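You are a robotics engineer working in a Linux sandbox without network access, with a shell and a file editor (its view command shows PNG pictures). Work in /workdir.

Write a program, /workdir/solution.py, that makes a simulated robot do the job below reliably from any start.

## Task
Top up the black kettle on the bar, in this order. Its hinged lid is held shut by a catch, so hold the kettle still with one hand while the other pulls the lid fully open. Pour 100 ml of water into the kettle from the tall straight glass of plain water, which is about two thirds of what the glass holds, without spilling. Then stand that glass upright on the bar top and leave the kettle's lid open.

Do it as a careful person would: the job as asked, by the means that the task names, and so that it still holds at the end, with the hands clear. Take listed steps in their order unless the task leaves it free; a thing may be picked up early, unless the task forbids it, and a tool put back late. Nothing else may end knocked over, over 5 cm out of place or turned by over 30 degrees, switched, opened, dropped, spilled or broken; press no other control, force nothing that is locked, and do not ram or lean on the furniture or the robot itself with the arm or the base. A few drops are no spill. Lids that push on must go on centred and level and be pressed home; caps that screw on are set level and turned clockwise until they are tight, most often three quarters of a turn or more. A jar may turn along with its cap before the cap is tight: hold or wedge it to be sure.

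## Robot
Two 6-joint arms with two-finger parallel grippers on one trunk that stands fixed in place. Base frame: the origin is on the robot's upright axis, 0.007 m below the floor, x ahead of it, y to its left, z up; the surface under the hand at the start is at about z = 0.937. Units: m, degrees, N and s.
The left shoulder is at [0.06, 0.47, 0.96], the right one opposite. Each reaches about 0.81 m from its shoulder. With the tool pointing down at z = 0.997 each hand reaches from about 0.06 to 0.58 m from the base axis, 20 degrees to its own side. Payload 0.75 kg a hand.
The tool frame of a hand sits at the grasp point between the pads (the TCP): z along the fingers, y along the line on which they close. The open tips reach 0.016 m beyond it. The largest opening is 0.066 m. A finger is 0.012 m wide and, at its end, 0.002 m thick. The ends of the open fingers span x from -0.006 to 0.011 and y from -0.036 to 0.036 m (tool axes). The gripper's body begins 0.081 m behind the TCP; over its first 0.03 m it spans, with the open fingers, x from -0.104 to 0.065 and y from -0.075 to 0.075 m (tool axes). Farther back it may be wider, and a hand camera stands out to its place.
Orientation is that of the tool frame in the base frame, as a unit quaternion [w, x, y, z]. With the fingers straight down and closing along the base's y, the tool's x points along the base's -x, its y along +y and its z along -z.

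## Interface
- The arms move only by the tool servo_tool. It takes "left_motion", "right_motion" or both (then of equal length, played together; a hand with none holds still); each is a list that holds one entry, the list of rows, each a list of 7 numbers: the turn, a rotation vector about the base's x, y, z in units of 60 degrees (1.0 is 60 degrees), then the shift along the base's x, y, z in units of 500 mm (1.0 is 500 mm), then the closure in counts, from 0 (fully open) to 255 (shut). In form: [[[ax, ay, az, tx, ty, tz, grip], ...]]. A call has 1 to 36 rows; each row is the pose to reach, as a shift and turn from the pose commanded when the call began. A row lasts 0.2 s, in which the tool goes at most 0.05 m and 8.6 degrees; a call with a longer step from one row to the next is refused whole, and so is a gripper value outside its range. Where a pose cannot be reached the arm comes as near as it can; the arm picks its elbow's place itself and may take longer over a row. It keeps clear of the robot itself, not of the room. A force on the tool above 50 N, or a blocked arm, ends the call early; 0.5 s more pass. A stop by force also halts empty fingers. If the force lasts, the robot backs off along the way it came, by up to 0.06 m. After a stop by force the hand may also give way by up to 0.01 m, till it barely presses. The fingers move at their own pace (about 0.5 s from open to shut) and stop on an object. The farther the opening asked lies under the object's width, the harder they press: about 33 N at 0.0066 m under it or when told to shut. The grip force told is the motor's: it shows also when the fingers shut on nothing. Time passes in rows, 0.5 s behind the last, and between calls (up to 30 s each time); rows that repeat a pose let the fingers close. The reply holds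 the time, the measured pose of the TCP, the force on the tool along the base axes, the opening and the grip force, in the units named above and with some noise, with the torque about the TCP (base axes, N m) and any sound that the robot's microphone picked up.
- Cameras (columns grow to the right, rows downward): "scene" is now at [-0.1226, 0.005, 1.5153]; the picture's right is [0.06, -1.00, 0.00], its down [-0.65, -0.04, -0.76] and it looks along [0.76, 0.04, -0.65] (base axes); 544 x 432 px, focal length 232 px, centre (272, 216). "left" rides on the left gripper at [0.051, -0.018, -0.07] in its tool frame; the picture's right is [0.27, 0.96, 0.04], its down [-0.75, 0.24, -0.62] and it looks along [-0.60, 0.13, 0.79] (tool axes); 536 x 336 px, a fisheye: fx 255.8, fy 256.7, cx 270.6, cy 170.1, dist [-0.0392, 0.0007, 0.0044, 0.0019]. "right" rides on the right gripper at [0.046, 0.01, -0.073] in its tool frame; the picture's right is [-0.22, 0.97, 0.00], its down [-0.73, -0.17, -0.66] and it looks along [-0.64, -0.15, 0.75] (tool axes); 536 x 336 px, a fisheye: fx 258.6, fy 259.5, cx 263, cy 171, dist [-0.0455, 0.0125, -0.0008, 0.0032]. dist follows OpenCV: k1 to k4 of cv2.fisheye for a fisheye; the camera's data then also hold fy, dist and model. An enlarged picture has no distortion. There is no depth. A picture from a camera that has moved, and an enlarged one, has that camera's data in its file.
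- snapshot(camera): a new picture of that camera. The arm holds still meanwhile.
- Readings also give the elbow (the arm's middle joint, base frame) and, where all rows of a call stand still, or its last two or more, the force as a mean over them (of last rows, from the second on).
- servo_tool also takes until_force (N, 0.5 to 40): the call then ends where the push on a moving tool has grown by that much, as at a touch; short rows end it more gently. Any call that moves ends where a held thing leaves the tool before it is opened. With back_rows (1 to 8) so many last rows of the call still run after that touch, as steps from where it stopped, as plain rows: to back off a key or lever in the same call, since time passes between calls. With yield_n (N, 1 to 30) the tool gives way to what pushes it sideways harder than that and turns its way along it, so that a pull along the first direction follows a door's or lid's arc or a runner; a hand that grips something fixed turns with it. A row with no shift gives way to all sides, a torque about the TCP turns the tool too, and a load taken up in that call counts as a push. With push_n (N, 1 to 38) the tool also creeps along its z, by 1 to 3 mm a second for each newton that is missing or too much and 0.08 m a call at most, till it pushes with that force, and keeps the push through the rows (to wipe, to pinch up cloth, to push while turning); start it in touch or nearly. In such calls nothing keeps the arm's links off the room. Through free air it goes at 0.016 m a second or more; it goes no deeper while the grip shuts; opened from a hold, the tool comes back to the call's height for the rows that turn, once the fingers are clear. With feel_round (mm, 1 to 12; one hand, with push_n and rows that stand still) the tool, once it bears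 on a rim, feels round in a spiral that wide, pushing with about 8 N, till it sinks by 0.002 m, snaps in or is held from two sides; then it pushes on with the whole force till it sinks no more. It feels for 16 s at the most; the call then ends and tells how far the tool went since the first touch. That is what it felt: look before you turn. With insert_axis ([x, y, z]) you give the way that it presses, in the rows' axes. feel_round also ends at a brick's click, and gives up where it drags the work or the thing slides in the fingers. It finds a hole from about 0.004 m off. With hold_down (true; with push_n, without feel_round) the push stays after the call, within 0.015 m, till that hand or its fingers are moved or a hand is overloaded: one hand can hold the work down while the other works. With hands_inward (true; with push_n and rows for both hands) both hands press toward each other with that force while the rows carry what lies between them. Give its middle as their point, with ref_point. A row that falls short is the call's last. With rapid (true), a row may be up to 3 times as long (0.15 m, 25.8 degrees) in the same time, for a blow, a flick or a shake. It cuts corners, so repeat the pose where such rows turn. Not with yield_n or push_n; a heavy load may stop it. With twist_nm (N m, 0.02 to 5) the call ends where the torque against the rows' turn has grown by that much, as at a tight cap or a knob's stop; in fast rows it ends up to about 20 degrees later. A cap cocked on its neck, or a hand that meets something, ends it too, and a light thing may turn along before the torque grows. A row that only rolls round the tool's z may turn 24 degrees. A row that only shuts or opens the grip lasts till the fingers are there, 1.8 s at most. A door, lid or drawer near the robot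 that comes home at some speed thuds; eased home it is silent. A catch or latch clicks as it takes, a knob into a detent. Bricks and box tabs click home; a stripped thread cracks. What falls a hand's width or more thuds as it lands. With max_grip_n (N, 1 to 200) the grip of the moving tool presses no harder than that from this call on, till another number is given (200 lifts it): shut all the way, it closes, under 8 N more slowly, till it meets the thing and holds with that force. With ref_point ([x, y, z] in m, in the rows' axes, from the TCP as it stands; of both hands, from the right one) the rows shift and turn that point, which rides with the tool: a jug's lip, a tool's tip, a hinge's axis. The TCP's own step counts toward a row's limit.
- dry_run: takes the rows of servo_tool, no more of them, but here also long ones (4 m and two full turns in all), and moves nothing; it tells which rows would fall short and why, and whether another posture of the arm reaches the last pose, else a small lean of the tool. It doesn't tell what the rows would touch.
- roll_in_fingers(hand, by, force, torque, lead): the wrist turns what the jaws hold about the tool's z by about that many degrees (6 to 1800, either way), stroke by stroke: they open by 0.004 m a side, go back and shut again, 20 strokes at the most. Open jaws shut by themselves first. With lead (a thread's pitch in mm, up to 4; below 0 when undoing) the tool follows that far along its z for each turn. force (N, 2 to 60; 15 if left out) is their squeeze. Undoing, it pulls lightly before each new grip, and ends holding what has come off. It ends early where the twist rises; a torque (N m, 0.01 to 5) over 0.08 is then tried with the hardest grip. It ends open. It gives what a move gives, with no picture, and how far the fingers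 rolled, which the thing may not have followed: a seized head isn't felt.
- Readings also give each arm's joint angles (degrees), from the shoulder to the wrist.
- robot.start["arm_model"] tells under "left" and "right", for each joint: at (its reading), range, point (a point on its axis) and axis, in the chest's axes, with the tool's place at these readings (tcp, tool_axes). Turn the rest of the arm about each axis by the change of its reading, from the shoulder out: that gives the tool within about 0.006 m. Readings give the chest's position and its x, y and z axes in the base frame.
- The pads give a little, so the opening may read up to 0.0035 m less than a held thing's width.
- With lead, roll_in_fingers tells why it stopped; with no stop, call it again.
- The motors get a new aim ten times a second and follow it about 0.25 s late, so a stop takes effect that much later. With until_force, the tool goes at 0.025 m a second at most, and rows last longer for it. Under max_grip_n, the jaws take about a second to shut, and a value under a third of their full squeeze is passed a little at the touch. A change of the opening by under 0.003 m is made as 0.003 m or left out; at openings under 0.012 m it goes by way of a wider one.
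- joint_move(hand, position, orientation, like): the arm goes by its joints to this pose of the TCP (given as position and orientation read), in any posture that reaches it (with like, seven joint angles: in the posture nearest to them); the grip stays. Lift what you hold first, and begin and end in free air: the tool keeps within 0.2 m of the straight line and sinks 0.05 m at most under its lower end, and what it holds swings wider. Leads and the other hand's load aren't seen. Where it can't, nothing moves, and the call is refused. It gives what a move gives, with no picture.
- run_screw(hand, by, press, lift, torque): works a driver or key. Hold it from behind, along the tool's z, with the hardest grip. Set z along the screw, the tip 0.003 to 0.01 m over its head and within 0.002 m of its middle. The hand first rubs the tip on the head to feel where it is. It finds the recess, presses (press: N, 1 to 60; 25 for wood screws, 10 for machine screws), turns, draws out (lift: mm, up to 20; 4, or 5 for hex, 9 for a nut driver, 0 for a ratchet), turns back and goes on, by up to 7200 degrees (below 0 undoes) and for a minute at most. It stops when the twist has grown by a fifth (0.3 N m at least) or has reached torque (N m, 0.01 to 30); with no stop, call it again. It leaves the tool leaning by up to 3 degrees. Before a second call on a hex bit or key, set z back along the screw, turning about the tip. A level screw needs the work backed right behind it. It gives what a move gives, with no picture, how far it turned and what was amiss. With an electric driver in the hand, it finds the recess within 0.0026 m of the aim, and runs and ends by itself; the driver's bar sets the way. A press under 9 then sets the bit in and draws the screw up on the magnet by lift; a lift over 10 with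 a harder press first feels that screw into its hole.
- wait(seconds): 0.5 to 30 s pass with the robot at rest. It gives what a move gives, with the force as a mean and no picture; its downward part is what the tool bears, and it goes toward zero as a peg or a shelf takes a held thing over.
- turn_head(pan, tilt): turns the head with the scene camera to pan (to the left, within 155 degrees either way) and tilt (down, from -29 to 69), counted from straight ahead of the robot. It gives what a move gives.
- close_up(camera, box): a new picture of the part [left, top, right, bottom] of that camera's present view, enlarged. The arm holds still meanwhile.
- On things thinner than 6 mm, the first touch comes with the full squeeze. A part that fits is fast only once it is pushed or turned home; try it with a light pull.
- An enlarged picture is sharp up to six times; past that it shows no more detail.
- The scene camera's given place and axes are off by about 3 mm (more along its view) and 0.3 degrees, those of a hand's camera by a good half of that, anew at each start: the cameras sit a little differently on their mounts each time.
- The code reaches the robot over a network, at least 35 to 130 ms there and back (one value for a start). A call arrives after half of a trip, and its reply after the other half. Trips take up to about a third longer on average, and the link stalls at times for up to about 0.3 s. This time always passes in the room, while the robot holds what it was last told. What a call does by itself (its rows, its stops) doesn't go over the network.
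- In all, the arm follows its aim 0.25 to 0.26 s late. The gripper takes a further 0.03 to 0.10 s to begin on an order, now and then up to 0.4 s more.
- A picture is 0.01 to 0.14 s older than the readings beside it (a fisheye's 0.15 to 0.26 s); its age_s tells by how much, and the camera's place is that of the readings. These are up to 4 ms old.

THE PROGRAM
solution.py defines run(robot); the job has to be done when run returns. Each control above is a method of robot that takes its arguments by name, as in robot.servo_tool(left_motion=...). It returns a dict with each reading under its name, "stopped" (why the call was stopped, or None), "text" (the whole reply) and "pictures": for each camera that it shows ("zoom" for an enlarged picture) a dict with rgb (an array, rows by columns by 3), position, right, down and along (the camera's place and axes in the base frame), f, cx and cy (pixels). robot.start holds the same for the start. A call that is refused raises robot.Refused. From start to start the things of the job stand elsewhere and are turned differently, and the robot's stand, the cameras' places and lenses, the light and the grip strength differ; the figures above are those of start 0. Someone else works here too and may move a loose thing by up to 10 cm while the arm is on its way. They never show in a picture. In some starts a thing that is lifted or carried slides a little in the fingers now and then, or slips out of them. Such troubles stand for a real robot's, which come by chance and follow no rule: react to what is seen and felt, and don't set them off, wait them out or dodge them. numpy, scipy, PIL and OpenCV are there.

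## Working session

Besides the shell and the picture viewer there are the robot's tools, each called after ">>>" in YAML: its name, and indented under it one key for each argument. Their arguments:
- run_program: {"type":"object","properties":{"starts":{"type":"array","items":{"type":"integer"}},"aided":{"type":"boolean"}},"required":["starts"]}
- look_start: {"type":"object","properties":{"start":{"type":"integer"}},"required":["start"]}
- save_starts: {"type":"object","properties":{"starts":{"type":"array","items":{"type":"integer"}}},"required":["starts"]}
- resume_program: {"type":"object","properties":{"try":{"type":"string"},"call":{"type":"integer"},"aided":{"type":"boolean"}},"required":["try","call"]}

Start 0 reads:
time: 0.0
left_position: [0.2994, 0.4697, 1.1574]
left_orientation: [-0.005, 0.0, 1.0, 0.001]
left_contact_force: [1.8, 0.2, -0.6]
left_ft_torque: [0.0, -0.07, 0.0]
left_finger_gap: 0.0661
left_finger_force: 0.1
left_joint angles: [0.1, -19.3, 0.0, 91.0, -0.1, 108.9, 0.1]
left_elbow: [0.0171, 0.4698, 1.2632]
right_position: [0.2998, -0.4697, 1.1578]
right_orientation: [-0.003, -0.002, 1.0, -0.001]
right_contact_force: [-0.5, 0.0, -1.0]
right_ft_torque: [0.01, -0.1, 0.0]
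right_finger_gap: 0.0661
right_finger_force: 0.1
right_joint angles: [0.1, -19.4, 0.0, 90.9, -0.1, 108.9, -0.2]
right_elbow: [0.0169, -0.4702, 1.2631]
chest position: [-0.0, 0.0002, 0.96]
chest axes: [[1.0, 0.0, 0.0], [0.0, 1.0, 0.0], [0.0, 0.0, 1.0]]
head pan, tilt: [3.4, 40.7]
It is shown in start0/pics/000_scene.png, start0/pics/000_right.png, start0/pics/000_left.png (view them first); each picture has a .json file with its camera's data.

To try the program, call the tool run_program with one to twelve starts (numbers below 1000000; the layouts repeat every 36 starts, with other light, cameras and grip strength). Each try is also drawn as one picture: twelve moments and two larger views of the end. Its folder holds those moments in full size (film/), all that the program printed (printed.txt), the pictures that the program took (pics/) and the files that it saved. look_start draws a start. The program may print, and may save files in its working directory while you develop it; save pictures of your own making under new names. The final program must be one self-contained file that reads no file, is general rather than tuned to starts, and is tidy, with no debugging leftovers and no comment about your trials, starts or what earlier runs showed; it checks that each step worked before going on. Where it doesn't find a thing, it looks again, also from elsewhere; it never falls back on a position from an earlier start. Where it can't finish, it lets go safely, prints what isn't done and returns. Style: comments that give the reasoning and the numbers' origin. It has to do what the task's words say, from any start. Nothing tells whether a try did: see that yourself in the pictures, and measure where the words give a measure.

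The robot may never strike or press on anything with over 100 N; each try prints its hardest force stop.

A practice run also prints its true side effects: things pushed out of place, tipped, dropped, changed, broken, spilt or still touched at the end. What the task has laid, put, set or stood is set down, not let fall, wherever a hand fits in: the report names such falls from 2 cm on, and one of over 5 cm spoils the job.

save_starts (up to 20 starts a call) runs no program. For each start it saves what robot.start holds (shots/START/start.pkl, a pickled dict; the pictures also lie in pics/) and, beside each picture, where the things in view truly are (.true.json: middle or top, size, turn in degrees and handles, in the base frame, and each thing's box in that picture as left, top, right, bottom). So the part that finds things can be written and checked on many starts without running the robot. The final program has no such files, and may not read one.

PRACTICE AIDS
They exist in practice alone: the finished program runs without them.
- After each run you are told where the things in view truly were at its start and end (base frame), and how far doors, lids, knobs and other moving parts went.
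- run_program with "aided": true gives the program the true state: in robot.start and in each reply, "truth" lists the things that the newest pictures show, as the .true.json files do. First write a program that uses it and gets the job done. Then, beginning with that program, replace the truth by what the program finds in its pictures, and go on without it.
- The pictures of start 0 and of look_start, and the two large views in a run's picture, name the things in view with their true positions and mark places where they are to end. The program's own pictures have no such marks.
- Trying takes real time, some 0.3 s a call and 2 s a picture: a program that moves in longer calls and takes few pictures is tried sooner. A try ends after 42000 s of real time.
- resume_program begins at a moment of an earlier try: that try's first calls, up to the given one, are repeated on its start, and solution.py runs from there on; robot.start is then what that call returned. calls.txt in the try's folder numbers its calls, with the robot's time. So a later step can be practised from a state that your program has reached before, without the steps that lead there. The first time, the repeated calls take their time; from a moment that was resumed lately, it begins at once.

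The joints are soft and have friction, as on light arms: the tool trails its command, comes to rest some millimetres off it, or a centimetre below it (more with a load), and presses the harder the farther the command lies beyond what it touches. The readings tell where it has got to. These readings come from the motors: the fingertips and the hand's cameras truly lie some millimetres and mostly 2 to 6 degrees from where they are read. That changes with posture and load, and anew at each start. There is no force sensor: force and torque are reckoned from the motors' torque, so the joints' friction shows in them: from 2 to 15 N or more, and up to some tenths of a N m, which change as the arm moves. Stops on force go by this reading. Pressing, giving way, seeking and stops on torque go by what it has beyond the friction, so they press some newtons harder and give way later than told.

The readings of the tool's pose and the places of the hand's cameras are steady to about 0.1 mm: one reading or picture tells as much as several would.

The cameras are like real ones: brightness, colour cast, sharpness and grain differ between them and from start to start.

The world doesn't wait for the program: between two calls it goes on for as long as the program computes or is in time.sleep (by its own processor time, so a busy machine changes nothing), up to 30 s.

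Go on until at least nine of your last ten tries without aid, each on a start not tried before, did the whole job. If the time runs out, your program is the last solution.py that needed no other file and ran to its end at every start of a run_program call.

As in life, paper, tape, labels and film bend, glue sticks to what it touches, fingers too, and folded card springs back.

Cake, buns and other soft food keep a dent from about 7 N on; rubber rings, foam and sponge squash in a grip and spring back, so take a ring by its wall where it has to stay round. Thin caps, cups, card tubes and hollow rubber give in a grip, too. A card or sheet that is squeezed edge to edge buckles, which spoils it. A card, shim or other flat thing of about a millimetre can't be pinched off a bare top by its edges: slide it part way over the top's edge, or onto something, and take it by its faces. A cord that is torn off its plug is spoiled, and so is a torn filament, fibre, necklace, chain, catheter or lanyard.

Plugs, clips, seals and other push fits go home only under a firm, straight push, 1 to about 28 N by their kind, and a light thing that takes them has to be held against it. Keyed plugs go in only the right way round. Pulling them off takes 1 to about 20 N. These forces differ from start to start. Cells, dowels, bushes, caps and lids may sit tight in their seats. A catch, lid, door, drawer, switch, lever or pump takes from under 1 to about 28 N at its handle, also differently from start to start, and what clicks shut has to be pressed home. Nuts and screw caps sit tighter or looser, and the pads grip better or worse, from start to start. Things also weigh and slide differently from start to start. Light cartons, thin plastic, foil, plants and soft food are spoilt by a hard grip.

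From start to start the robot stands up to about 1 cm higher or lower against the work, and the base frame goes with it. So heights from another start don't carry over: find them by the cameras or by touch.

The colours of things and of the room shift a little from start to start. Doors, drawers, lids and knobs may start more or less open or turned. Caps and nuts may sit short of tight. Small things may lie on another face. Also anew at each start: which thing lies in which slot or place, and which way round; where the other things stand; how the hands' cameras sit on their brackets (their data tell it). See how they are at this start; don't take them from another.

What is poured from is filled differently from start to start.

```bash
cd /workdir; ls -laR . | head -50; cat start0/pics/*.json; nproc; free -g; python3 -c "import cv2, scipy, numpy; print(cv2.__version__, scipy.__version__, numpy.__version__)"
```

```text
.:
total 16
drwxr-xr-x  4 agent agent 4096 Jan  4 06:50 .
drwxr-xr-x 22 root  root  4096 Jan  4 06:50 ..
drwxr-xr-x  2 agent agent 4096 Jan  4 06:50 pics
drwxr-xr-x  3 agent agent 4096 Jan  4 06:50 start0

./pics:
total 8
drwxr-xr-x 2 agent agent 4096 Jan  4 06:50 .
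drwxr-xr-x 4 agent agent 4096 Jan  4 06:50 ..

./start0:
total 12
drwxr-xr-x 3 agent agent 4096 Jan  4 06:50 .
drwxr-xr-x 4 agent agent 4096 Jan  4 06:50 ..
drwxr-xr-x 2 agent agent 4096 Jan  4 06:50 pics

./start0/pics:
total 836
drwxr-xr-x 2 agent agent   4096 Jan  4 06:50 .
drwxr-xr-x 3 agent agent   4096 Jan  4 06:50 ..
-rw-r--r-- 1 agent agent    273 Jan  1  1970 000_left.json
-rw-r--r-- 1 agent agent 252316 Jan  1  1970 000_left.png
-rw-r--r-- 1 agent agent    277 Jan  1  1970 000_right.json
-rw-r--r-- 1 agent agent 248480 Jan  1  1970 000_right.png
-rw-r--r-- 1 agent agent    198 Jan  1  1970 000_scene.json
-rw-r--r-- 1 agent agent 328047 Jan  1  1970 000_scene.png
{"position": [0.248, 0.452, 1.2277], "right": [-0.2692, 0.9623, -0.0399], "down": [0.7557, 0.2367, 0.6107], "along": [0.5971, 0.1342, -0.7909], "f": 255.8, "cx": 270.6, "cy": 170.1, "fy": 256.7, "dist": [-0.0392, 0.0007, 0.0044, 0.0019], "model": "fisheye", "age_s": 0.192}{"position": [0.2536, -0.4602, 1.2312], "right": [0.2214, 0.9752, -0.0028], "down": [0.7384, -0.1657, 0.6537], "along": [0.637, -0.1468, -0.7568], "f": 258.6, "cx": 263.0, "cy": 171.0, "fy": 259.5, "dist": [-0.0455, 0.0125, -0.0008, 0.0032], "model": "fisheye", "age_s": 0.207}{"position": [-0.1226, 0.005, 1.5153], "right": [0.0591, -0.9983, 0.0], "down": [-0.6506, -0.0385, -0.7585], "along": [0.7571, 0.0448, -0.6517], "f": 231.8, "cx": 272.0, "cy": 216.0, "age_s": 0.088}2
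               total        used        free      shared  buff/cache   available
Mem:               3           0           3           0           0           3
Swap:              0           0           0
4.12.0 1.16.1 2.3.5
```

View /workdir/start0/pics/000_scene.png

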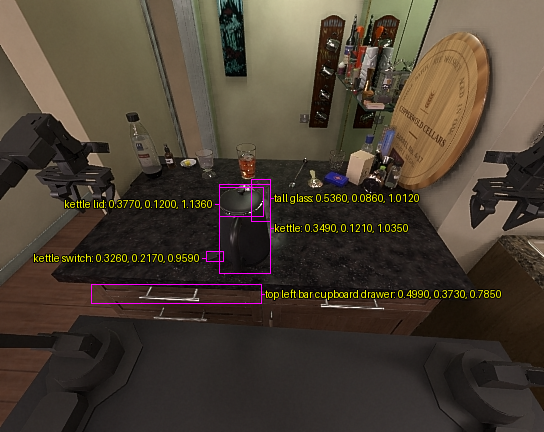

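View /workdir/start0/pics/000_right.png

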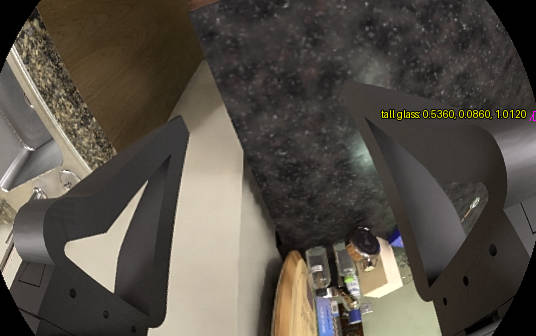

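View /workdir/start0/pics/000_left.png

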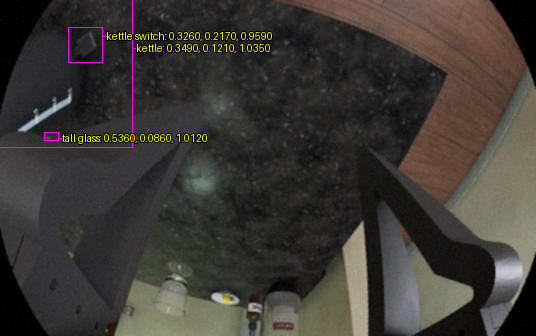

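>>> save_starts:
  starts: [0,1,2,3,4,5,6,7,8,9,10,11,12,13,14,15,16,17,18,19]

```text
shots/0: start.pkl, pics/000_scene.true.json, pics/000_right.true.json, pics/000_left.true.json
shots/1: start.pkl, pics/000_scene.true.json, pics/000_right.true.json, pics/000_left.true.json
shots/2: start.pkl, pics/000_scene.true.json, pics/000_right.true.json, pics/000_left.true.json
shots/3: start.pkl, pics/000_scene.true.json, pics/000_right.true.json, pics/000_left.true.json
shots/4: start.pkl, pics/000_scene.true.json, pics/000_right.true.json, pics/000_left.true.json
shots/5: start.pkl, pics/000_scene.true.json, pics/000_right.true.json, pics/000_left.true.json
shots/6: start.pkl, pics/000_scene.true.json, pics/000_right.true.json, pics/000_left.true.json
shots/7: start.pkl, pics/000_scene.true.json, pics/000_right.true.json, pics/000_left.true.json
shots/8: start.pkl, pics/000_scene.true.json, pics/000_right.true.json, pics/000_left.true.json
shots/9: start.pkl, pics/000_scene.true.json, pics/000_right.true.json, pics/000_left.true.json
shots/10: start.pkl, pics/000_scene.true.json, pics/000_right.true.json, pics/000_left.true.json
shots/11: start.pkl, pics/000_scene.true.json, pics/000_right.true.json, pics/000_left.true.json
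shots/12: start.pkl, pics/000_scene.true.json, pics/000_right.true.json, pics/000_left.true.json
shots/13: start.pkl, pics/000_scene.true.json, pics/000_right.true.json, pics/000_left.true.json
shots/14: start.pkl, pics/000_scene.true.json, pics/000_right.true.json, pics/000_left.true.json
shots/15: start.pkl, pics/000_scene.true.json, pics/000_right.true.json, pics/000_left.true.json
shots/16: start.pkl, pics/000_scene.true.json, pics/000_right.true.json, pics/000_left.true.json
shots/17: start.pkl, pics/000_scene.true.json, pics/000_right.true.json, pics/000_left.true.json
shots/18: start.pkl, pics/000_scene.true.json, pics/000_right.true.json, pics/000_left.true.json
shots/19: start.pkl, pics/000_scene.true.json, pics/000_right.true.json, pics/000_left.true.json
```

>>> look_start:
  start: 1

```text
time: 0.0
left_position: [0.3, 0.47, 1.1574]
left_orientation: [-0.004, -0.001, 1.0, 0.001]
left_contact_force: [0.4, -0.3, -0.3]
left_ft_torque: [-0.01, 0.02, 0.01]
left_finger_gap: 0.0661
left_finger_force: 0.0
left_joint angles: [0.1, -19.3, 0.0, 91.0, -0.1, 108.8, 0.1]
left_elbow: [0.0169, 0.4701, 1.263]
right_position: [0.3003, -0.4705, 1.1572]
right_orientation: [-0.005, 0.002, 1.0, -0.001]
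right_contact_force: [0.2, -0.3, -0.4]
right_ft_torque: [0.01, -0.03, 0.0]
right_finger_gap: 0.0661
right_finger_force: 0.0
right_joint angles: [0.0, -19.2, 0.0, 90.9, -0.1, 108.9, 0.1]
right_elbow: [0.0179, -0.4701, 1.263]
chest position: [0.0001, -0.0, 0.9602]
chest axes: [[1.0, 0.0, 0.0], [0.0, 1.0, 0.0], [0.0, 0.0, 1.0]]
head pan, tilt: [-2.8, 29.4]
pictures: runs/002_start1/pics/000_scene.png, runs/002_start1/pics/000_right.png, runs/002_start1/pics/000_left.png
```

>>> save_starts:
  starts: [20,21,22,23,24,25,26,27,28,29,30,31,32,33,34,35]

```text
shots/20: start.pkl, pics/000_scene.true.json, pics/000_right.true.json, pics/000_left.true.json
shots/21: start.pkl, pics/000_scene.true.json, pics/000_right.true.json, pics/000_left.true.json
shots/22: start.pkl, pics/000_scene.true.json, pics/000_right.true.json, pics/000_left.true.json
shots/23: start.pkl, pics/000_scene.true.json, pics/000_right.true.json, pics/000_left.true.json
shots/24: start.pkl, pics/000_scene.true.json, pics/000_right.true.json, pics/000_left.true.json
shots/25: start.pkl, pics/000_scene.true.json, pics/000_right.true.json, pics/000_left.true.json
shots/26: start.pkl, pics/000_scene.true.json, pics/000_right.true.json, pics/000_left.true.json
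shots/27: start.pkl, pics/000_scene.true.json, pics/000_right.true.json, pics/000_left.true.json
shots/28: start.pkl, pics/000_scene.true.json, pics/000_right.true.json, pics/000_left.true.json
shots/29: start.pkl, pics/000_scene.true.json, pics/000_right.true.json, pics/000_left.true.json
shots/30: start.pkl, pics/000_scene.true.json, pics/000_right.true.json, pics/000_left.true.json
shots/31: start.pkl, pics/000_scene.true.json, pics/000_right.true.json, pics/000_left.true.json
shots/32: start.pkl, pics/000_scene.true.json, pics/000_right.true.json, pics/000_left.true.json
shots/33: start.pkl, pics/000_scene.true.json, pics/000_right.true.json, pics/000_left.true.json
shots/34: start.pkl, pics/000_scene.true.json, pics/000_right.true.json, pics/000_left.true.json
shots/35: start.pkl, pics/000_scene.true.json, pics/000_right.true.json, pics/000_left.true.json
```

```bash
cd /workdir; ls shots/0/pics; cat shots/0/pics/000_scene.true.json; echo; cat shots/1/pics/000_scene.true.json; echo; python3 -c "
import pickle,pprint
d=pickle.load(open('shots/0/start.pkl','rb'))
for k,v in d.items():
    if k=='pictures':
        for c,p in v.items(): print(c,{a:(b if a!='rgb' else b.shape) for a,b in p.items()})
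    else: print(k,':'); pprint.pprint(v)
"
```

```text
000_left.json
000_left.png
000_left.true.json
000_right.json
000_right.png
000_right.true.json
000_scene.json
000_scene.png
000_scene.true.json
{"time_s": 0.0, "things": [{"name": "kettle", "centre": [0.349, 0.121, 1.035], "size": [0.219, 0.156, 0.196], "yaw": 180.0, "tilt": 0, "foot_top_z": [0.937, 1.133], "handles": [[0.256, 0.121, 1.05]], "box": [219, 184, 270, 273]}, {"name": "kettle lid", "centre": [0.377, 0.12, 1.136], "handles": [[0.394, 0.12, 1.159]], "moves": "turns", "axis": [0.0, -1.0, 0.0], "pivot": [0.319, 0.121, 1.136], "now": -0.0, "shut_open": [0.0, 82.0], "box": [219, 187, 263, 216]}, {"name": "tall glass", "centre": [0.536, 0.086, 1.012], "size": [0.064, 0.062, 0.15], "yaw": 22.0, "tilt": 0, "foot_top_z": [0.937, 1.087], "box": [251, 179, 270, 221]}, {"name": "kettle switch", "centre": [0.326, 0.217, 0.959], "handles": [[0.323, 0.222, 0.963]], "moves": "turns", "axis": [-0.87, -0.49, 0.0], "pivot": [0.345, 0.183, 0.959], "now": -0.0, "shut_open": [0.0, 14.0], "box": [206, 251, 223, 261]}, {"name": "top left bar cupboard drawer", "centre": [0.499, 0.373, 0.785], "handles": [[0.263, 0.371, 0.802]], "moves": "slides", "axis": [-1.0, -0.01, 0.0], "now": 0.0, "shut_open": [0.0, 0.455], "box": [91, 284, 261, 303]}]}
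{"time_s": 0.0, "things": [{"name": "kettle", "centre": [0.549, -0.091, 1.025], "size": [0.219, 0.156, 0.196], "yaw": 72.0, "tilt": 0, "foot_top_z": [0.927, 1.123], "handles": [[0.578, -0.003, 1.041]], "box": [259, 220, 321, 284]}, {"name": "kettle lid", "centre": [0.54, -0.118, 1.126], "handles": [[0.535, -0.134, 1.15]], "moves": "turns", "axis": [-0.95, 0.31, 0.0], "pivot": [0.558, -0.063, 1.126], "now": -0.0, "shut_open": [0.0, 82.0], "box": [277, 215, 311, 234]}, {"name": "tall glass", "centre": [0.586, 0.099, 1.002], "size": [0.064, 0.062, 0.15], "yaw": -154.0, "tilt": 0, "foot_top_z": [0.927, 1.077], "box": [225, 226, 244, 268]}, {"name": "bar top", "top": [0.709, -0.053, 0.928], "size": [1.21, 0.745], "yaw": -94.0, "box": [70, 204, 480, 331]}, {"name": "light switch rocker", "centre": [0.519, -0.801, 1.29], "handles": [[0.52, -0.801, 1.27]], "moves": "turns", "axis": [-0.07, -1.0, 0.0], "pivot": [0.52, -0.801, 1.29], "now": 7.0, "shut_open": [-7.0, 7.0], "box": [511, 167, 535, 184]}]}
stopped :
None
text :
('time: 0.0\n'
 'left_position: [0.2994, 0.4697, 1.1574]\n'
 'left_orientation: [-0.005, 0.0, 1.0, 0.001]\n'
 'left_contact_force: [1.8, 0.2, -0.6]\n'
 'left_ft_torque: [0.0, -0.07, 0.0]\n'
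 'left_finger_gap: 0.0661\n'
 'left_finger_force: 0.1\n'
 'left_joint angles: [0.1, -19.3, 0.0, 91.0, -0.1, 108.9, 0.1]\n'
 'left_elbow: [0.0171, 0.4698, 1.2632]\n'
 'right_position: [0.2998, -0.4697, 1.1578]\n'
 'right_orientation: [-0.003, -0.002, 1.0, -0.001]\n'
 'right_contact_force: [-0.5, 0.0, -1.0]\n'
 'right_ft_torque: [0.01, -0.1, 0.0]\n'
 'right_finger_gap: 0.0661\n'
 'right_finger_force: 0.1\n'
 'right_joint angles: [0.1, -19.4, 0.0, 90.9, -0.1, 108.9, -0.2]\n'
 'right_elbow: [0.0169, -0.4702, 1.2631]\n'
 'chest position: [-0.0, 0.0002, 0.96]\n'
 'chest axes: [[1.0, 0.0, 0.0], [0.0, 1.0, 0.0], [0.0, 0.0, 1.0]]\n'
 'head pan, tilt: [3.4, 40.7]')
time :
0.0
left_position :
[0.2994, 0.4697, 1.1574]
left_orientation :
[-0.005, 0.0, 1.0, 0.001]
left_contact_force :
[1.8, 0.2, -0.6]
left_ft_torque :
[0.0, -0.07, 0.0]
left_finger_gap :
0.0661
left_finger_force :
0.1
left_joint angles :
[0.1, -19.3, 0.0, 91.0, -0.1, 108.9, 0.1]
left_elbow :
[0.0171, 0.4698, 1.2632]
right_position :
[0.2998, -0.4697, 1.1578]
right_orientation :
[-0.003, -0.002, 1.0, -0.001]
right_contact_force :
[-0.5, 0.0, -1.0]
right_ft_torque :
[0.01, -0.1, 0.0]
right_finger_gap :
0.0661
right_finger_force :
0.1
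right_joint angles :
[0.1, -19.4, 0.0, 90.9, -0.1, 108.9, -0.2]
right_elbow :
[0.0169, -0.4702, 1.2631]
chest position :
[-0.0, 0.0002, 0.96]
chest axes :
[[1.0, 0.0, 0.0], [0.0, 1.0, 0.0], [0.0, 0.0, 1.0]]
head pan, tilt :
[3.4, 40.7]
scene {'position': array([-0.1226,  0.005 ,  1.5153]), 'right': array([ 0.0591, -0.9983,  0.    ]), 'down': array([-0.6506, -0.0385, -0.7585]), 'along': array([ 0.7571,  0.0448, -0.6517]), 'f': 231.8, 'cx': 272.0, 'cy': 216.0, 'age_s': 0.088, 'rgb': (432, 544, 3)}
right {'position': array([ 0.2536, -0.4602,  1.2312]), 'right': array([ 0.2214,  0.9752, -0.0028]), 'down': array([ 0.7384, -0.1657,  0.6537]), 'along': array([ 0.637 , -0.1468, -0.7568]), 'f': 258.6, 'cx': 263.0, 'cy': 171.0, 'fy': 259.5, 'dist': array([-0.0455,  0.0125, -0.0008,  0.0032]), 'model': 'fisheye', 'age_s': 0.207, 'rgb': (336, 536, 3)}
left {'position': array([0.248 , 0.452 , 1.2277]), 'right': array([-0.2692,  0.9623, -0.0399]), 'down': array([0.7557, 0.2367, 0.6107]), 'along': array([ 0.5971,  0.1342, -0.7909]), 'f': 255.8, 'cx': 270.6, 'cy': 170.1, 'fy': 256.7, 'dist': array([-0.0392,  0.0007,  0.0044,  0.0019]), 'model': 'fisheye', 'age_s': 0.192, 'rgb': (336, 536, 3)}
arm_model :
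{'left': {'at': [0.14, -19.34, 0.0, 91.02, -0.11, 108.92, 0.1],
          'axis': [[0.0, 0.0, -1.0],
                   [0.0024, 1.0, 0.0],
                   [0.0, 0.0, 0.0],
                   [0.0024, 1.0, 0.0],
                   [-0.9493, 0.0023, -0.3143],
                   [0.0018, 1.0, 0.0019],
                   [0.0105, -0.0019, 0.9999]],
          'point': [[0.06, 0.47, -0.048],
                    [0.06, 0.47, 0.0],
                    [0.06, 0.47, 0.0],
                    [0.0169, 0.4701, 0.3028],
                    [0.2067, 0.4697, 0.3657],
                    [0.3017, 0.4694, 0.3971],
                    [0.3005, 0.4696, 0.2924]],
          'range': [[-175.0, 175.0],
                    [-104.0, 70.0],
                    [0.0, 0.0],
                    [2.0, 178.0],
                    [-175.0, 175.0],
                    [-105.0, 126.0],
                    [-175.0, 175.0]],
          'slides': [False, False, False, False, False, False, False],
          'tcp': [0.2996, 0.4698, 0.1974],
          'tool_axes': [[-1.0, -0.0007, 0.0097],
                        [-0.0007, 1.0, 0.0019],
                        [-0.0097, 0.0019, -1.0]]},
 'right': {'at': [0.09, -19.36, 0.0, 90.94, -0.07, 108.88, -0.19],
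           'axis': [[0.0, 0.0, 1.0],
                    [-0.0016, 1.0, 0.0],
                    [0.0, 0.0, 0.0],
                    [-0.0016, 1.0, 0.0],
                    [0.9488, 0.0015, 0.3159],
                    [-0.0012, 1.0, -0.0012],
                    [-0.0081, -0.0012, -1.0]],
           'point': [[0.06, -0.47, -0.0481],
                     [0.06, -0.47, 0.0],
                     [0.06, -0.47, 0.0],
                     [0.0167, -0.4701, 0.3028],
                     [0.2065, -0.4698, 0.366],
                     [0.3014, -0.4696, 0.3976],
                     [0.3005, -0.4697, 0.2928]],
           'range': [[-175.0, 175.0],
                     [-104.0, 70.0],
                     [0.0, 0.0],
                     [2.0, 178.0],
                     [-175.0, 175.0],
                     [-105.0, 126.0],
                     [-175.0, 175.0]],
           'slides': [False, False, False, False, False, False, False],
           'tcp': [0.2998, -0.4698, 0.1978],
           'tool_axes': [[-1.0, -0.0037, 0.0073],
                         [-0.0037, 1.0, -0.0012],
                         [-0.0073, -0.0012, -1.0]]}}
```

```bash
cd /workdir; cat > tab.py <<'E'
import json,numpy as np,pickle,sys
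from PIL import Image
for s in range(36):
    T={}
    for c in ['left','right','scene']:
        for t in json.load(open(f'shots/{s}/pics/000_{c}.true.json'))['things']: T[t['name']]=t
    d=pickle.load(open(f'shots/{s}/start.pkl','rb'))
    k=T['kettle'];l=T['kettle lid'];g=T.get('tall glass',{})
    print(s,k['centre'],k['size'],k['yaw'],k['foot_top_z'][0],'lid',l['centre'],l['now'],l['shut_open'],'G',g.get('centre'),g.get('size'),d['head pan, tilt'],d['left_position'],[n for n in T if n not in('kettle','kettle lid','tall glass','kettle switch')])
for j in range(4):
    im=Image.new('RGB',(544*3,432*3))
    for i in range(9):
        im.paste(Image.open(f'shots/{j*9+i}/pics/000_scene.png'),(544*(i%3),432*(i//3)))
    im.save(f'pics/m{j}.png')
E
python3 tab.py
```

```text
0 [0.349, 0.121, 1.035] [0.219, 0.156, 0.196] 180.0 0.937 lid [0.377, 0.12, 1.136] -0.0 [0.0, 82.0] G [0.536, 0.086, 1.012] [0.064, 0.062, 0.15] [3.4, 40.7] [0.2994, 0.4697, 1.1574] ['top left bar cupboard drawer']
1 [0.549, -0.091, 1.025] [0.219, 0.156, 0.196] 72.0 0.927 lid [0.54, -0.118, 1.126] -0.0 [0.0, 82.0] G [0.586, 0.099, 1.002] [0.064, 0.062, 0.15] [-2.8, 29.4] [0.3, 0.47, 1.1574] ['bar top', 'light switch rocker']
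2 [0.554, -0.169, 1.033] [0.219, 0.156, 0.196] -1.0 0.935 lid [0.526, -0.168, 1.134] -0.0 [0.0, 82.0] G [0.701, 0.122, 1.01] [0.064, 0.062, 0.15] [5.9, 34.1] [0.3002, 0.4703, 1.1574] []
3 [0.379, -0.086, 1.027] [0.219, 0.156, 0.196] -152.0 0.93 lid [0.404, -0.073, 1.128] -0.0 [0.0, 82.0] G [0.609, 0.307, 1.005] [0.064, 0.062, 0.15] [1.4, 44.0] [0.2999, 0.4696, 1.157] ['bar top', 'green bottle cap', 'hip flask cap', 'green-capped bottle', 'round hip flask']
4 [0.484, 0.071, 1.027] [0.219, 0.156, 0.196] 29.0 0.929 lid [0.459, 0.058, 1.128] -0.0 [0.0, 82.0] G [0.692, 0.158, 1.004] [0.064, 0.062, 0.15] [-13.3, 36.2] [0.3004, 0.4707, 1.1575] ['light switch rocker']
5 [0.564, -0.18, 1.033] [0.219, 0.156, 0.196] 20.0 0.935 lid [0.538, -0.189, 1.134] -0.0 [0.0, 82.0] G [0.478, 0.109, 1.01] [0.064, 0.062, 0.15] [-4.2, 40.4] [0.2998, 0.4699, 1.1574] ['bar top']
6 [0.511, -0.121, 1.026] [0.219, 0.156, 0.196] -3.0 0.928 lid [0.483, -0.119, 1.126] -0.0 [0.0, 82.0] G [0.588, 0.111, 1.003] [0.064, 0.062, 0.15] [10.2, 44.2] [0.3, 0.4696, 1.1584] ['bar top']
7 [0.393, -0.128, 1.036] [0.219, 0.156, 0.196] 94.0 0.938 lid [0.395, -0.156, 1.137] -0.0 [0.0, 82.0] G [0.5, 0.089, 1.013] [0.064, 0.062, 0.15] [-2.1, 31.2] [0.3003, 0.4702, 1.1573] ['bar top', 'light switch rocker']
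8 [0.435, -0.081, 1.034] [0.219, 0.156, 0.196] -109.0 0.937 lid [0.445, -0.055, 1.135] -0.0 [0.0, 82.0] G [0.578, 0.142, 1.012] [0.064, 0.062, 0.15] [13.2, 49.4] [0.3, 0.4698, 1.1574] ['bar top']
9 [0.565, -0.237, 1.037] [0.219, 0.156, 0.196] -130.0 0.939 lid [0.583, -0.215, 1.138] -0.0 [0.0, 82.0] G [0.732, 0.147, 1.014] [0.064, 0.062, 0.15] [7.6, 33.8] [0.2999, 0.4699, 1.1571] ['bar top']
10 [0.472, -0.123, 1.022] [0.219, 0.156, 0.196] -70.0 0.924 lid [0.463, -0.096, 1.123] -0.0 [0.0, 82.0] G [0.635, 0.288, 0.999] [0.064, 0.062, 0.15] [2.7, 42.6] [0.3003, 0.4694, 1.1575] ['bar top']
11 [0.457, -0.039, 1.029] [0.219, 0.156, 0.196] -115.0 0.932 lid [0.47, -0.014, 1.13] -0.0 [0.0, 82.0] G [0.631, 0.2, 1.007] [0.064, 0.062, 0.15] [-3.6, 35.1] [0.3002, 0.4701, 1.1576] ['bar top']
12 [0.58, -0.147, 1.021] [0.219, 0.156, 0.196] -96.0 0.923 lid [0.584, -0.119, 1.122] -0.0 [0.0, 82.0] G [0.572, 0.075, 0.998] [0.064, 0.062, 0.15] [9.9, 34.0] [0.2999, 0.4706, 1.1569] ['bar top']
13 [0.536, -0.139, 1.021] [0.219, 0.156, 0.196] -69.0 0.924 lid [0.527, -0.112, 1.122] -0.0 [0.0, 82.0] G [0.472, 0.095, 0.999] [0.064, 0.062, 0.15] [-6.0, 47.1] [0.3004, 0.4704, 1.1571] ['bar top', 'light switch rocker', 'hip flask cap']
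14 [0.498, -0.084, 1.033] [0.219, 0.156, 0.196] 105.0 0.935 lid [0.505, -0.111, 1.133] -0.0 [0.0, 82.0] G [0.587, 0.092, 1.01] [0.064, 0.062, 0.15] [-6.7, 42.8] [0.3001, 0.4706, 1.1581] ['hip flask cap', 'right bar cupboard drawer', 'round hip flask']
15 [0.445, -0.063, 1.029] [0.219, 0.156, 0.196] 136.0 0.931 lid [0.465, -0.082, 1.13] -0.0 [0.0, 82.0] G [0.722, 0.189, 1.006] [0.064, 0.062, 0.15] [4.1, 33.8] [0.3002, 0.4692, 1.1577] ['bar top']
16 [0.503, -0.023, 1.036] [0.219, 0.156, 0.196] -18.0 0.939 lid [0.477, -0.014, 1.137] -0.0 [0.0, 82.0] G [0.693, 0.104, 1.014] [0.064, 0.062, 0.15] [12.9, 31.0] [0.3001, 0.4701, 1.1573] ['bar top']
17 [0.495, -0.026, 1.035] [0.219, 0.156, 0.196] -16.0 0.937 lid [0.468, -0.018, 1.135] -0.0 [0.0, 82.0] G [0.483, 0.174, 1.012] [0.064, 0.062, 0.15] [-12.4, 44.0] [0.3002, 0.47, 1.1575] ['bar top', 'light switch rocker', 'hip flask cap']
18 [0.573, -0.18, 1.022] [0.219, 0.156, 0.196] -77.0 0.924 lid [0.567, -0.153, 1.123] -0.0 [0.0, 82.0] G [0.693, 0.313, 0.999] [0.064, 0.062, 0.15] [-8.9, 29.1] [0.2998, 0.4699, 1.157] ['bar top', 'light switch rocker']
19 [0.422, 0.005, 1.021] [0.219, 0.156, 0.196] -94.0 0.923 lid [0.424, 0.033, 1.122] -0.0 [0.0, 82.0] G [0.416, 0.39, 0.998] [0.064, 0.062, 0.15] [-0.7, 42.7] [0.3001, 0.47, 1.1569] ['bar top', 'light switch rocker', 'top left bar cupboard drawer']
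20 [0.475, 0.007, 1.023] [0.219, 0.156, 0.196] 40.0 0.925 lid [0.453, -0.01, 1.124] -0.0 [0.0, 82.0] G [0.611, 0.198, 1.0] [0.064, 0.062, 0.15] [-13.4, 34.6] [0.2999, 0.4704, 1.1573] ['light switch rocker']
21 [0.421, -0.021, 1.035] [0.219, 0.156, 0.196] -106.0 0.937 lid [0.429, 0.006, 1.136] -0.0 [0.0, 82.0] G [0.514, 0.281, 1.012] [0.064, 0.062, 0.15] [4.2, 37.5] [0.3002, 0.4698, 1.1573] ['light switch rocker', 'top left bar cupboard drawer']
22 [0.519, -0.524, 1.026] [0.219, 0.156, 0.196] 93.0 0.928 lid [0.52, -0.552, 1.127] -0.0 [0.0, 82.0] G [0.706, -0.3, 1.003] [0.064, 0.062, 0.15] [-14.5, 44.1] [0.3001, 0.4703, 1.1572] ['bar top']
23 [0.444, -0.064, 1.029] [0.219, 0.156, 0.196] -163.0 0.931 lid [0.471, -0.056, 1.13] -0.0 [0.0, 82.0] G [0.695, 0.133, 1.006] [0.064, 0.062, 0.15] [2.6, 38.7] [0.3004, 0.4701, 1.1575] []
24 [0.436, -0.07, 1.033] [0.219, 0.156, 0.196] 174.0 0.935 lid [0.464, -0.073, 1.134] -0.0 [0.0, 82.0] G [0.59, -0.056, 1.01] [0.064, 0.062, 0.15] [11.0, 42.2] [0.3, 0.4696, 1.1579] ['right bar cupboard drawer']
25 [0.502, -0.105, 1.026] [0.219, 0.156, 0.196] -148.0 0.928 lid [0.526, -0.09, 1.127] -0.0 [0.0, 82.0] G [0.522, 0.111, 1.003] [0.064, 0.062, 0.15] [-3.1, 37.4] [0.3003, 0.4702, 1.1577] []
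26 [0.483, -0.011, 1.024] [0.219, 0.156, 0.196] -45.0 0.926 lid [0.464, 0.01, 1.124] -0.0 [0.0, 82.0] G [0.534, 0.445, 1.001] [0.064, 0.062, 0.15] [-1.0, 38.2] [0.3002, 0.4705, 1.1575] ['bar top', 'light switch rocker']
27 [0.494, -0.022, 1.018] [0.219, 0.156, 0.196] -65.0 0.921 lid [0.483, 0.003, 1.119] -0.0 [0.0, 82.0] G [0.468, 0.187, 0.996] [0.064, 0.062, 0.15] [-2.5, 33.2] [0.3004, 0.4706, 1.1569] ['light switch rocker', 'green bottle cap']
28 [0.478, -0.074, 1.018] [0.219, 0.156, 0.196] -72.0 0.92 lid [0.469, -0.047, 1.119] -0.0 [0.0, 82.0] G [0.694, 0.285, 0.995] [0.064, 0.062, 0.15] [-13.9, 40.4] [0.3, 0.4699, 1.1576] ['bar top', 'light switch rocker']
29 [0.39, -0.091, 1.036] [0.219, 0.156, 0.196] 133.0 0.938 lid [0.409, -0.112, 1.137] -0.0 [0.0, 82.0] G [0.567, 0.151, 1.013] [0.064, 0.062, 0.15] [3.2, 45.4] [0.3005, 0.4698, 1.1572] ['bar top', 'light switch rocker', 'top left bar cupboard drawer', 'hip flask cap']
30 [0.523, 0.033, 1.035] [0.219, 0.156, 0.196] 33.0 0.937 lid [0.499, 0.019, 1.135] -0.0 [0.0, 82.0] G [0.549, 0.245, 1.012] [0.064, 0.062, 0.15] [-2.8, 28.7] [0.3005, 0.4701, 1.1577] ['bar top', 'light switch rocker', 'plug']
31 [0.425, -0.072, 1.032] [0.219, 0.156, 0.196] -22.0 0.934 lid [0.4, -0.061, 1.133] -0.0 [0.0, 82.0] G [0.631, 0.193, 1.009] [0.064, 0.062, 0.15] [-8.3, 36.2] [0.3001, 0.47, 1.1583] ['bar top', 'light switch rocker', 'top left bar cupboard drawer', 'green bottle cap']
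32 [0.519, -0.029, 1.021] [0.219, 0.156, 0.196] -10.0 0.923 lid [0.491, -0.024, 1.121] -0.0 [0.0, 82.0] G [0.532, 0.278, 0.998] [0.064, 0.062, 0.15] [1.6, 45.0] [0.3001, 0.4707, 1.1575] ['bar top']
33 [0.34, -0.052, 1.02] [0.219, 0.156, 0.196] -76.0 0.922 lid [0.334, -0.025, 1.121] -0.0 [0.0, 82.0] G [0.575, 0.16, 0.997] [0.064, 0.062, 0.15] [-13.8, 47.4] [0.3004, 0.4699, 1.1575] ['bar top', 'light switch rocker', 'hip flask cap', 'round hip flask']
34 [0.449, -0.027, 1.019] [0.219, 0.156, 0.196] 57.0 0.921 lid [0.433, -0.05, 1.12] -0.0 [0.0, 82.0] G [0.626, 0.31, 0.996] [0.064, 0.062, 0.15] [-6.4, 46.0] [0.3, 0.4705, 1.1576] ['bar top', 'light switch rocker']
35 [0.406, -0.088, 1.02] [0.219, 0.156, 0.196] -113.0 0.922 lid [0.418, -0.063, 1.12] -0.0 [0.0, 82.0] G [0.664, 0.185, 0.997] [0.064, 0.062, 0.15] [1.8, 41.0] [0.3002, 0.4697, 1.158] ['bar top', 'green bottle cap', 'green-capped bottle']
```

View /workdir/pics/m0.png

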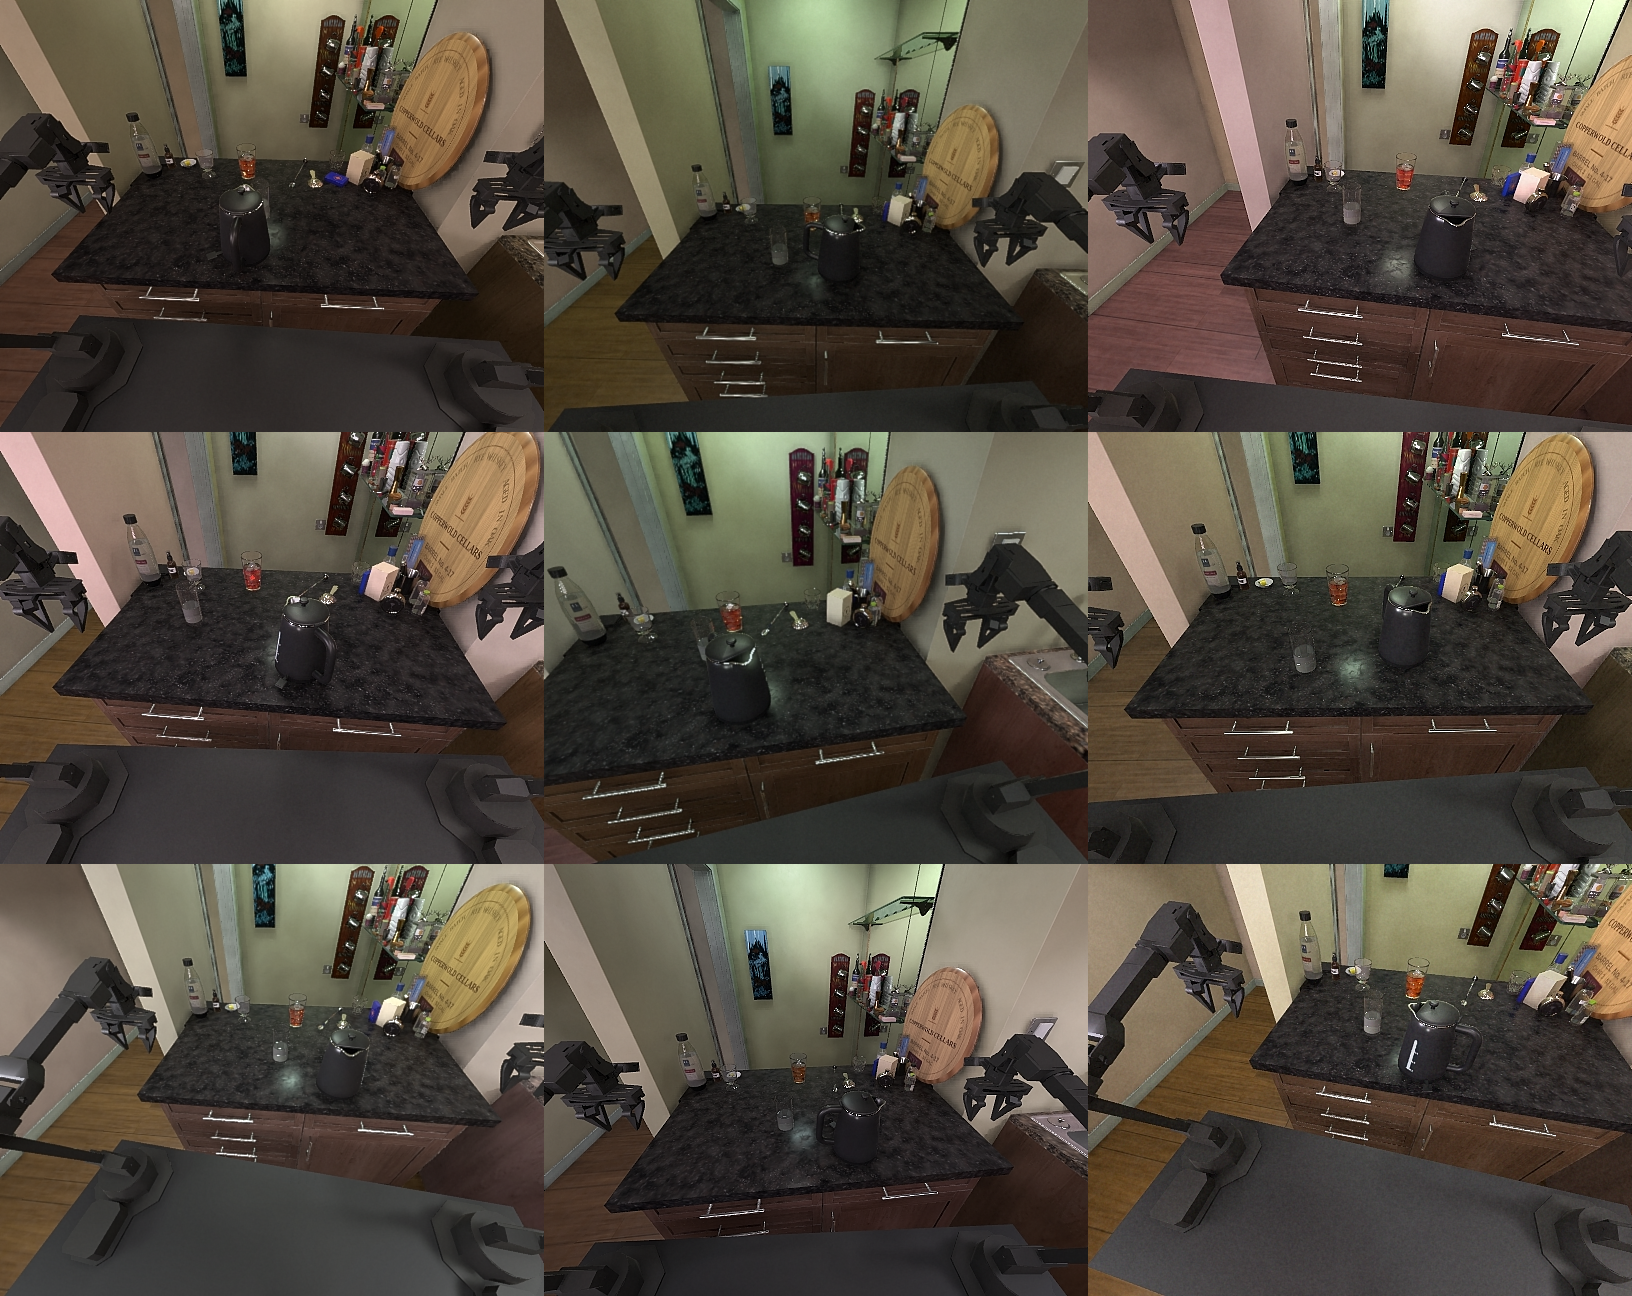

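```bash
cd /workdir; cat > solution.py <<'E'
import numpy as np, pickle
def proj(p,X):
    d=np.array(X)-p['position']
    return np.array([p['cx']+p['f']*d@p['right']/(d@p['along']),p['cy']+p['f']*d@p['down']/(d@p['along'])])
def run(robot):
    s=robot.start
    print(s['truth'])
    T=s['truth']
    T={t['name']:t for t in (T if isinstance(T,list) else T['things'])}
    p=s['pictures']['scene']
    out={'start':s}
    for n,w in (('kettle',60),('kettle lid',30),('tall glass',36)):
        u=proj(p,T[n]['centre'])
        r=robot.close_up(camera='scene',box=[int(u[0]-w*1.26),int(u[1]-w),int(u[0]+w*1.26),int(u[1]+w)])
        print(r['text'],{k:{a:(b if a!='rgb' else b.shape) for a,b in v.items()} for k,v in r['pictures'].items()})
        out[n]=r
    r=robot.turn_head(pan=0,tilt=35)
    print(r['text'],r['pictures'].keys())
    r=robot.servo_tool(left_motion=[[[0,0,0,0,0,0.05*i,0] for i in range(1,4)]])
    print(r['text'],r['pictures'].keys())
    r=robot.dry_run(left_motion=[[[0,0,0,0.5*i,0,0,0] for i in range(1,4)]])
    print(r)
    pickle.dump(out,open('out.pkl','wb'))
E
```

```text
(no output)
```

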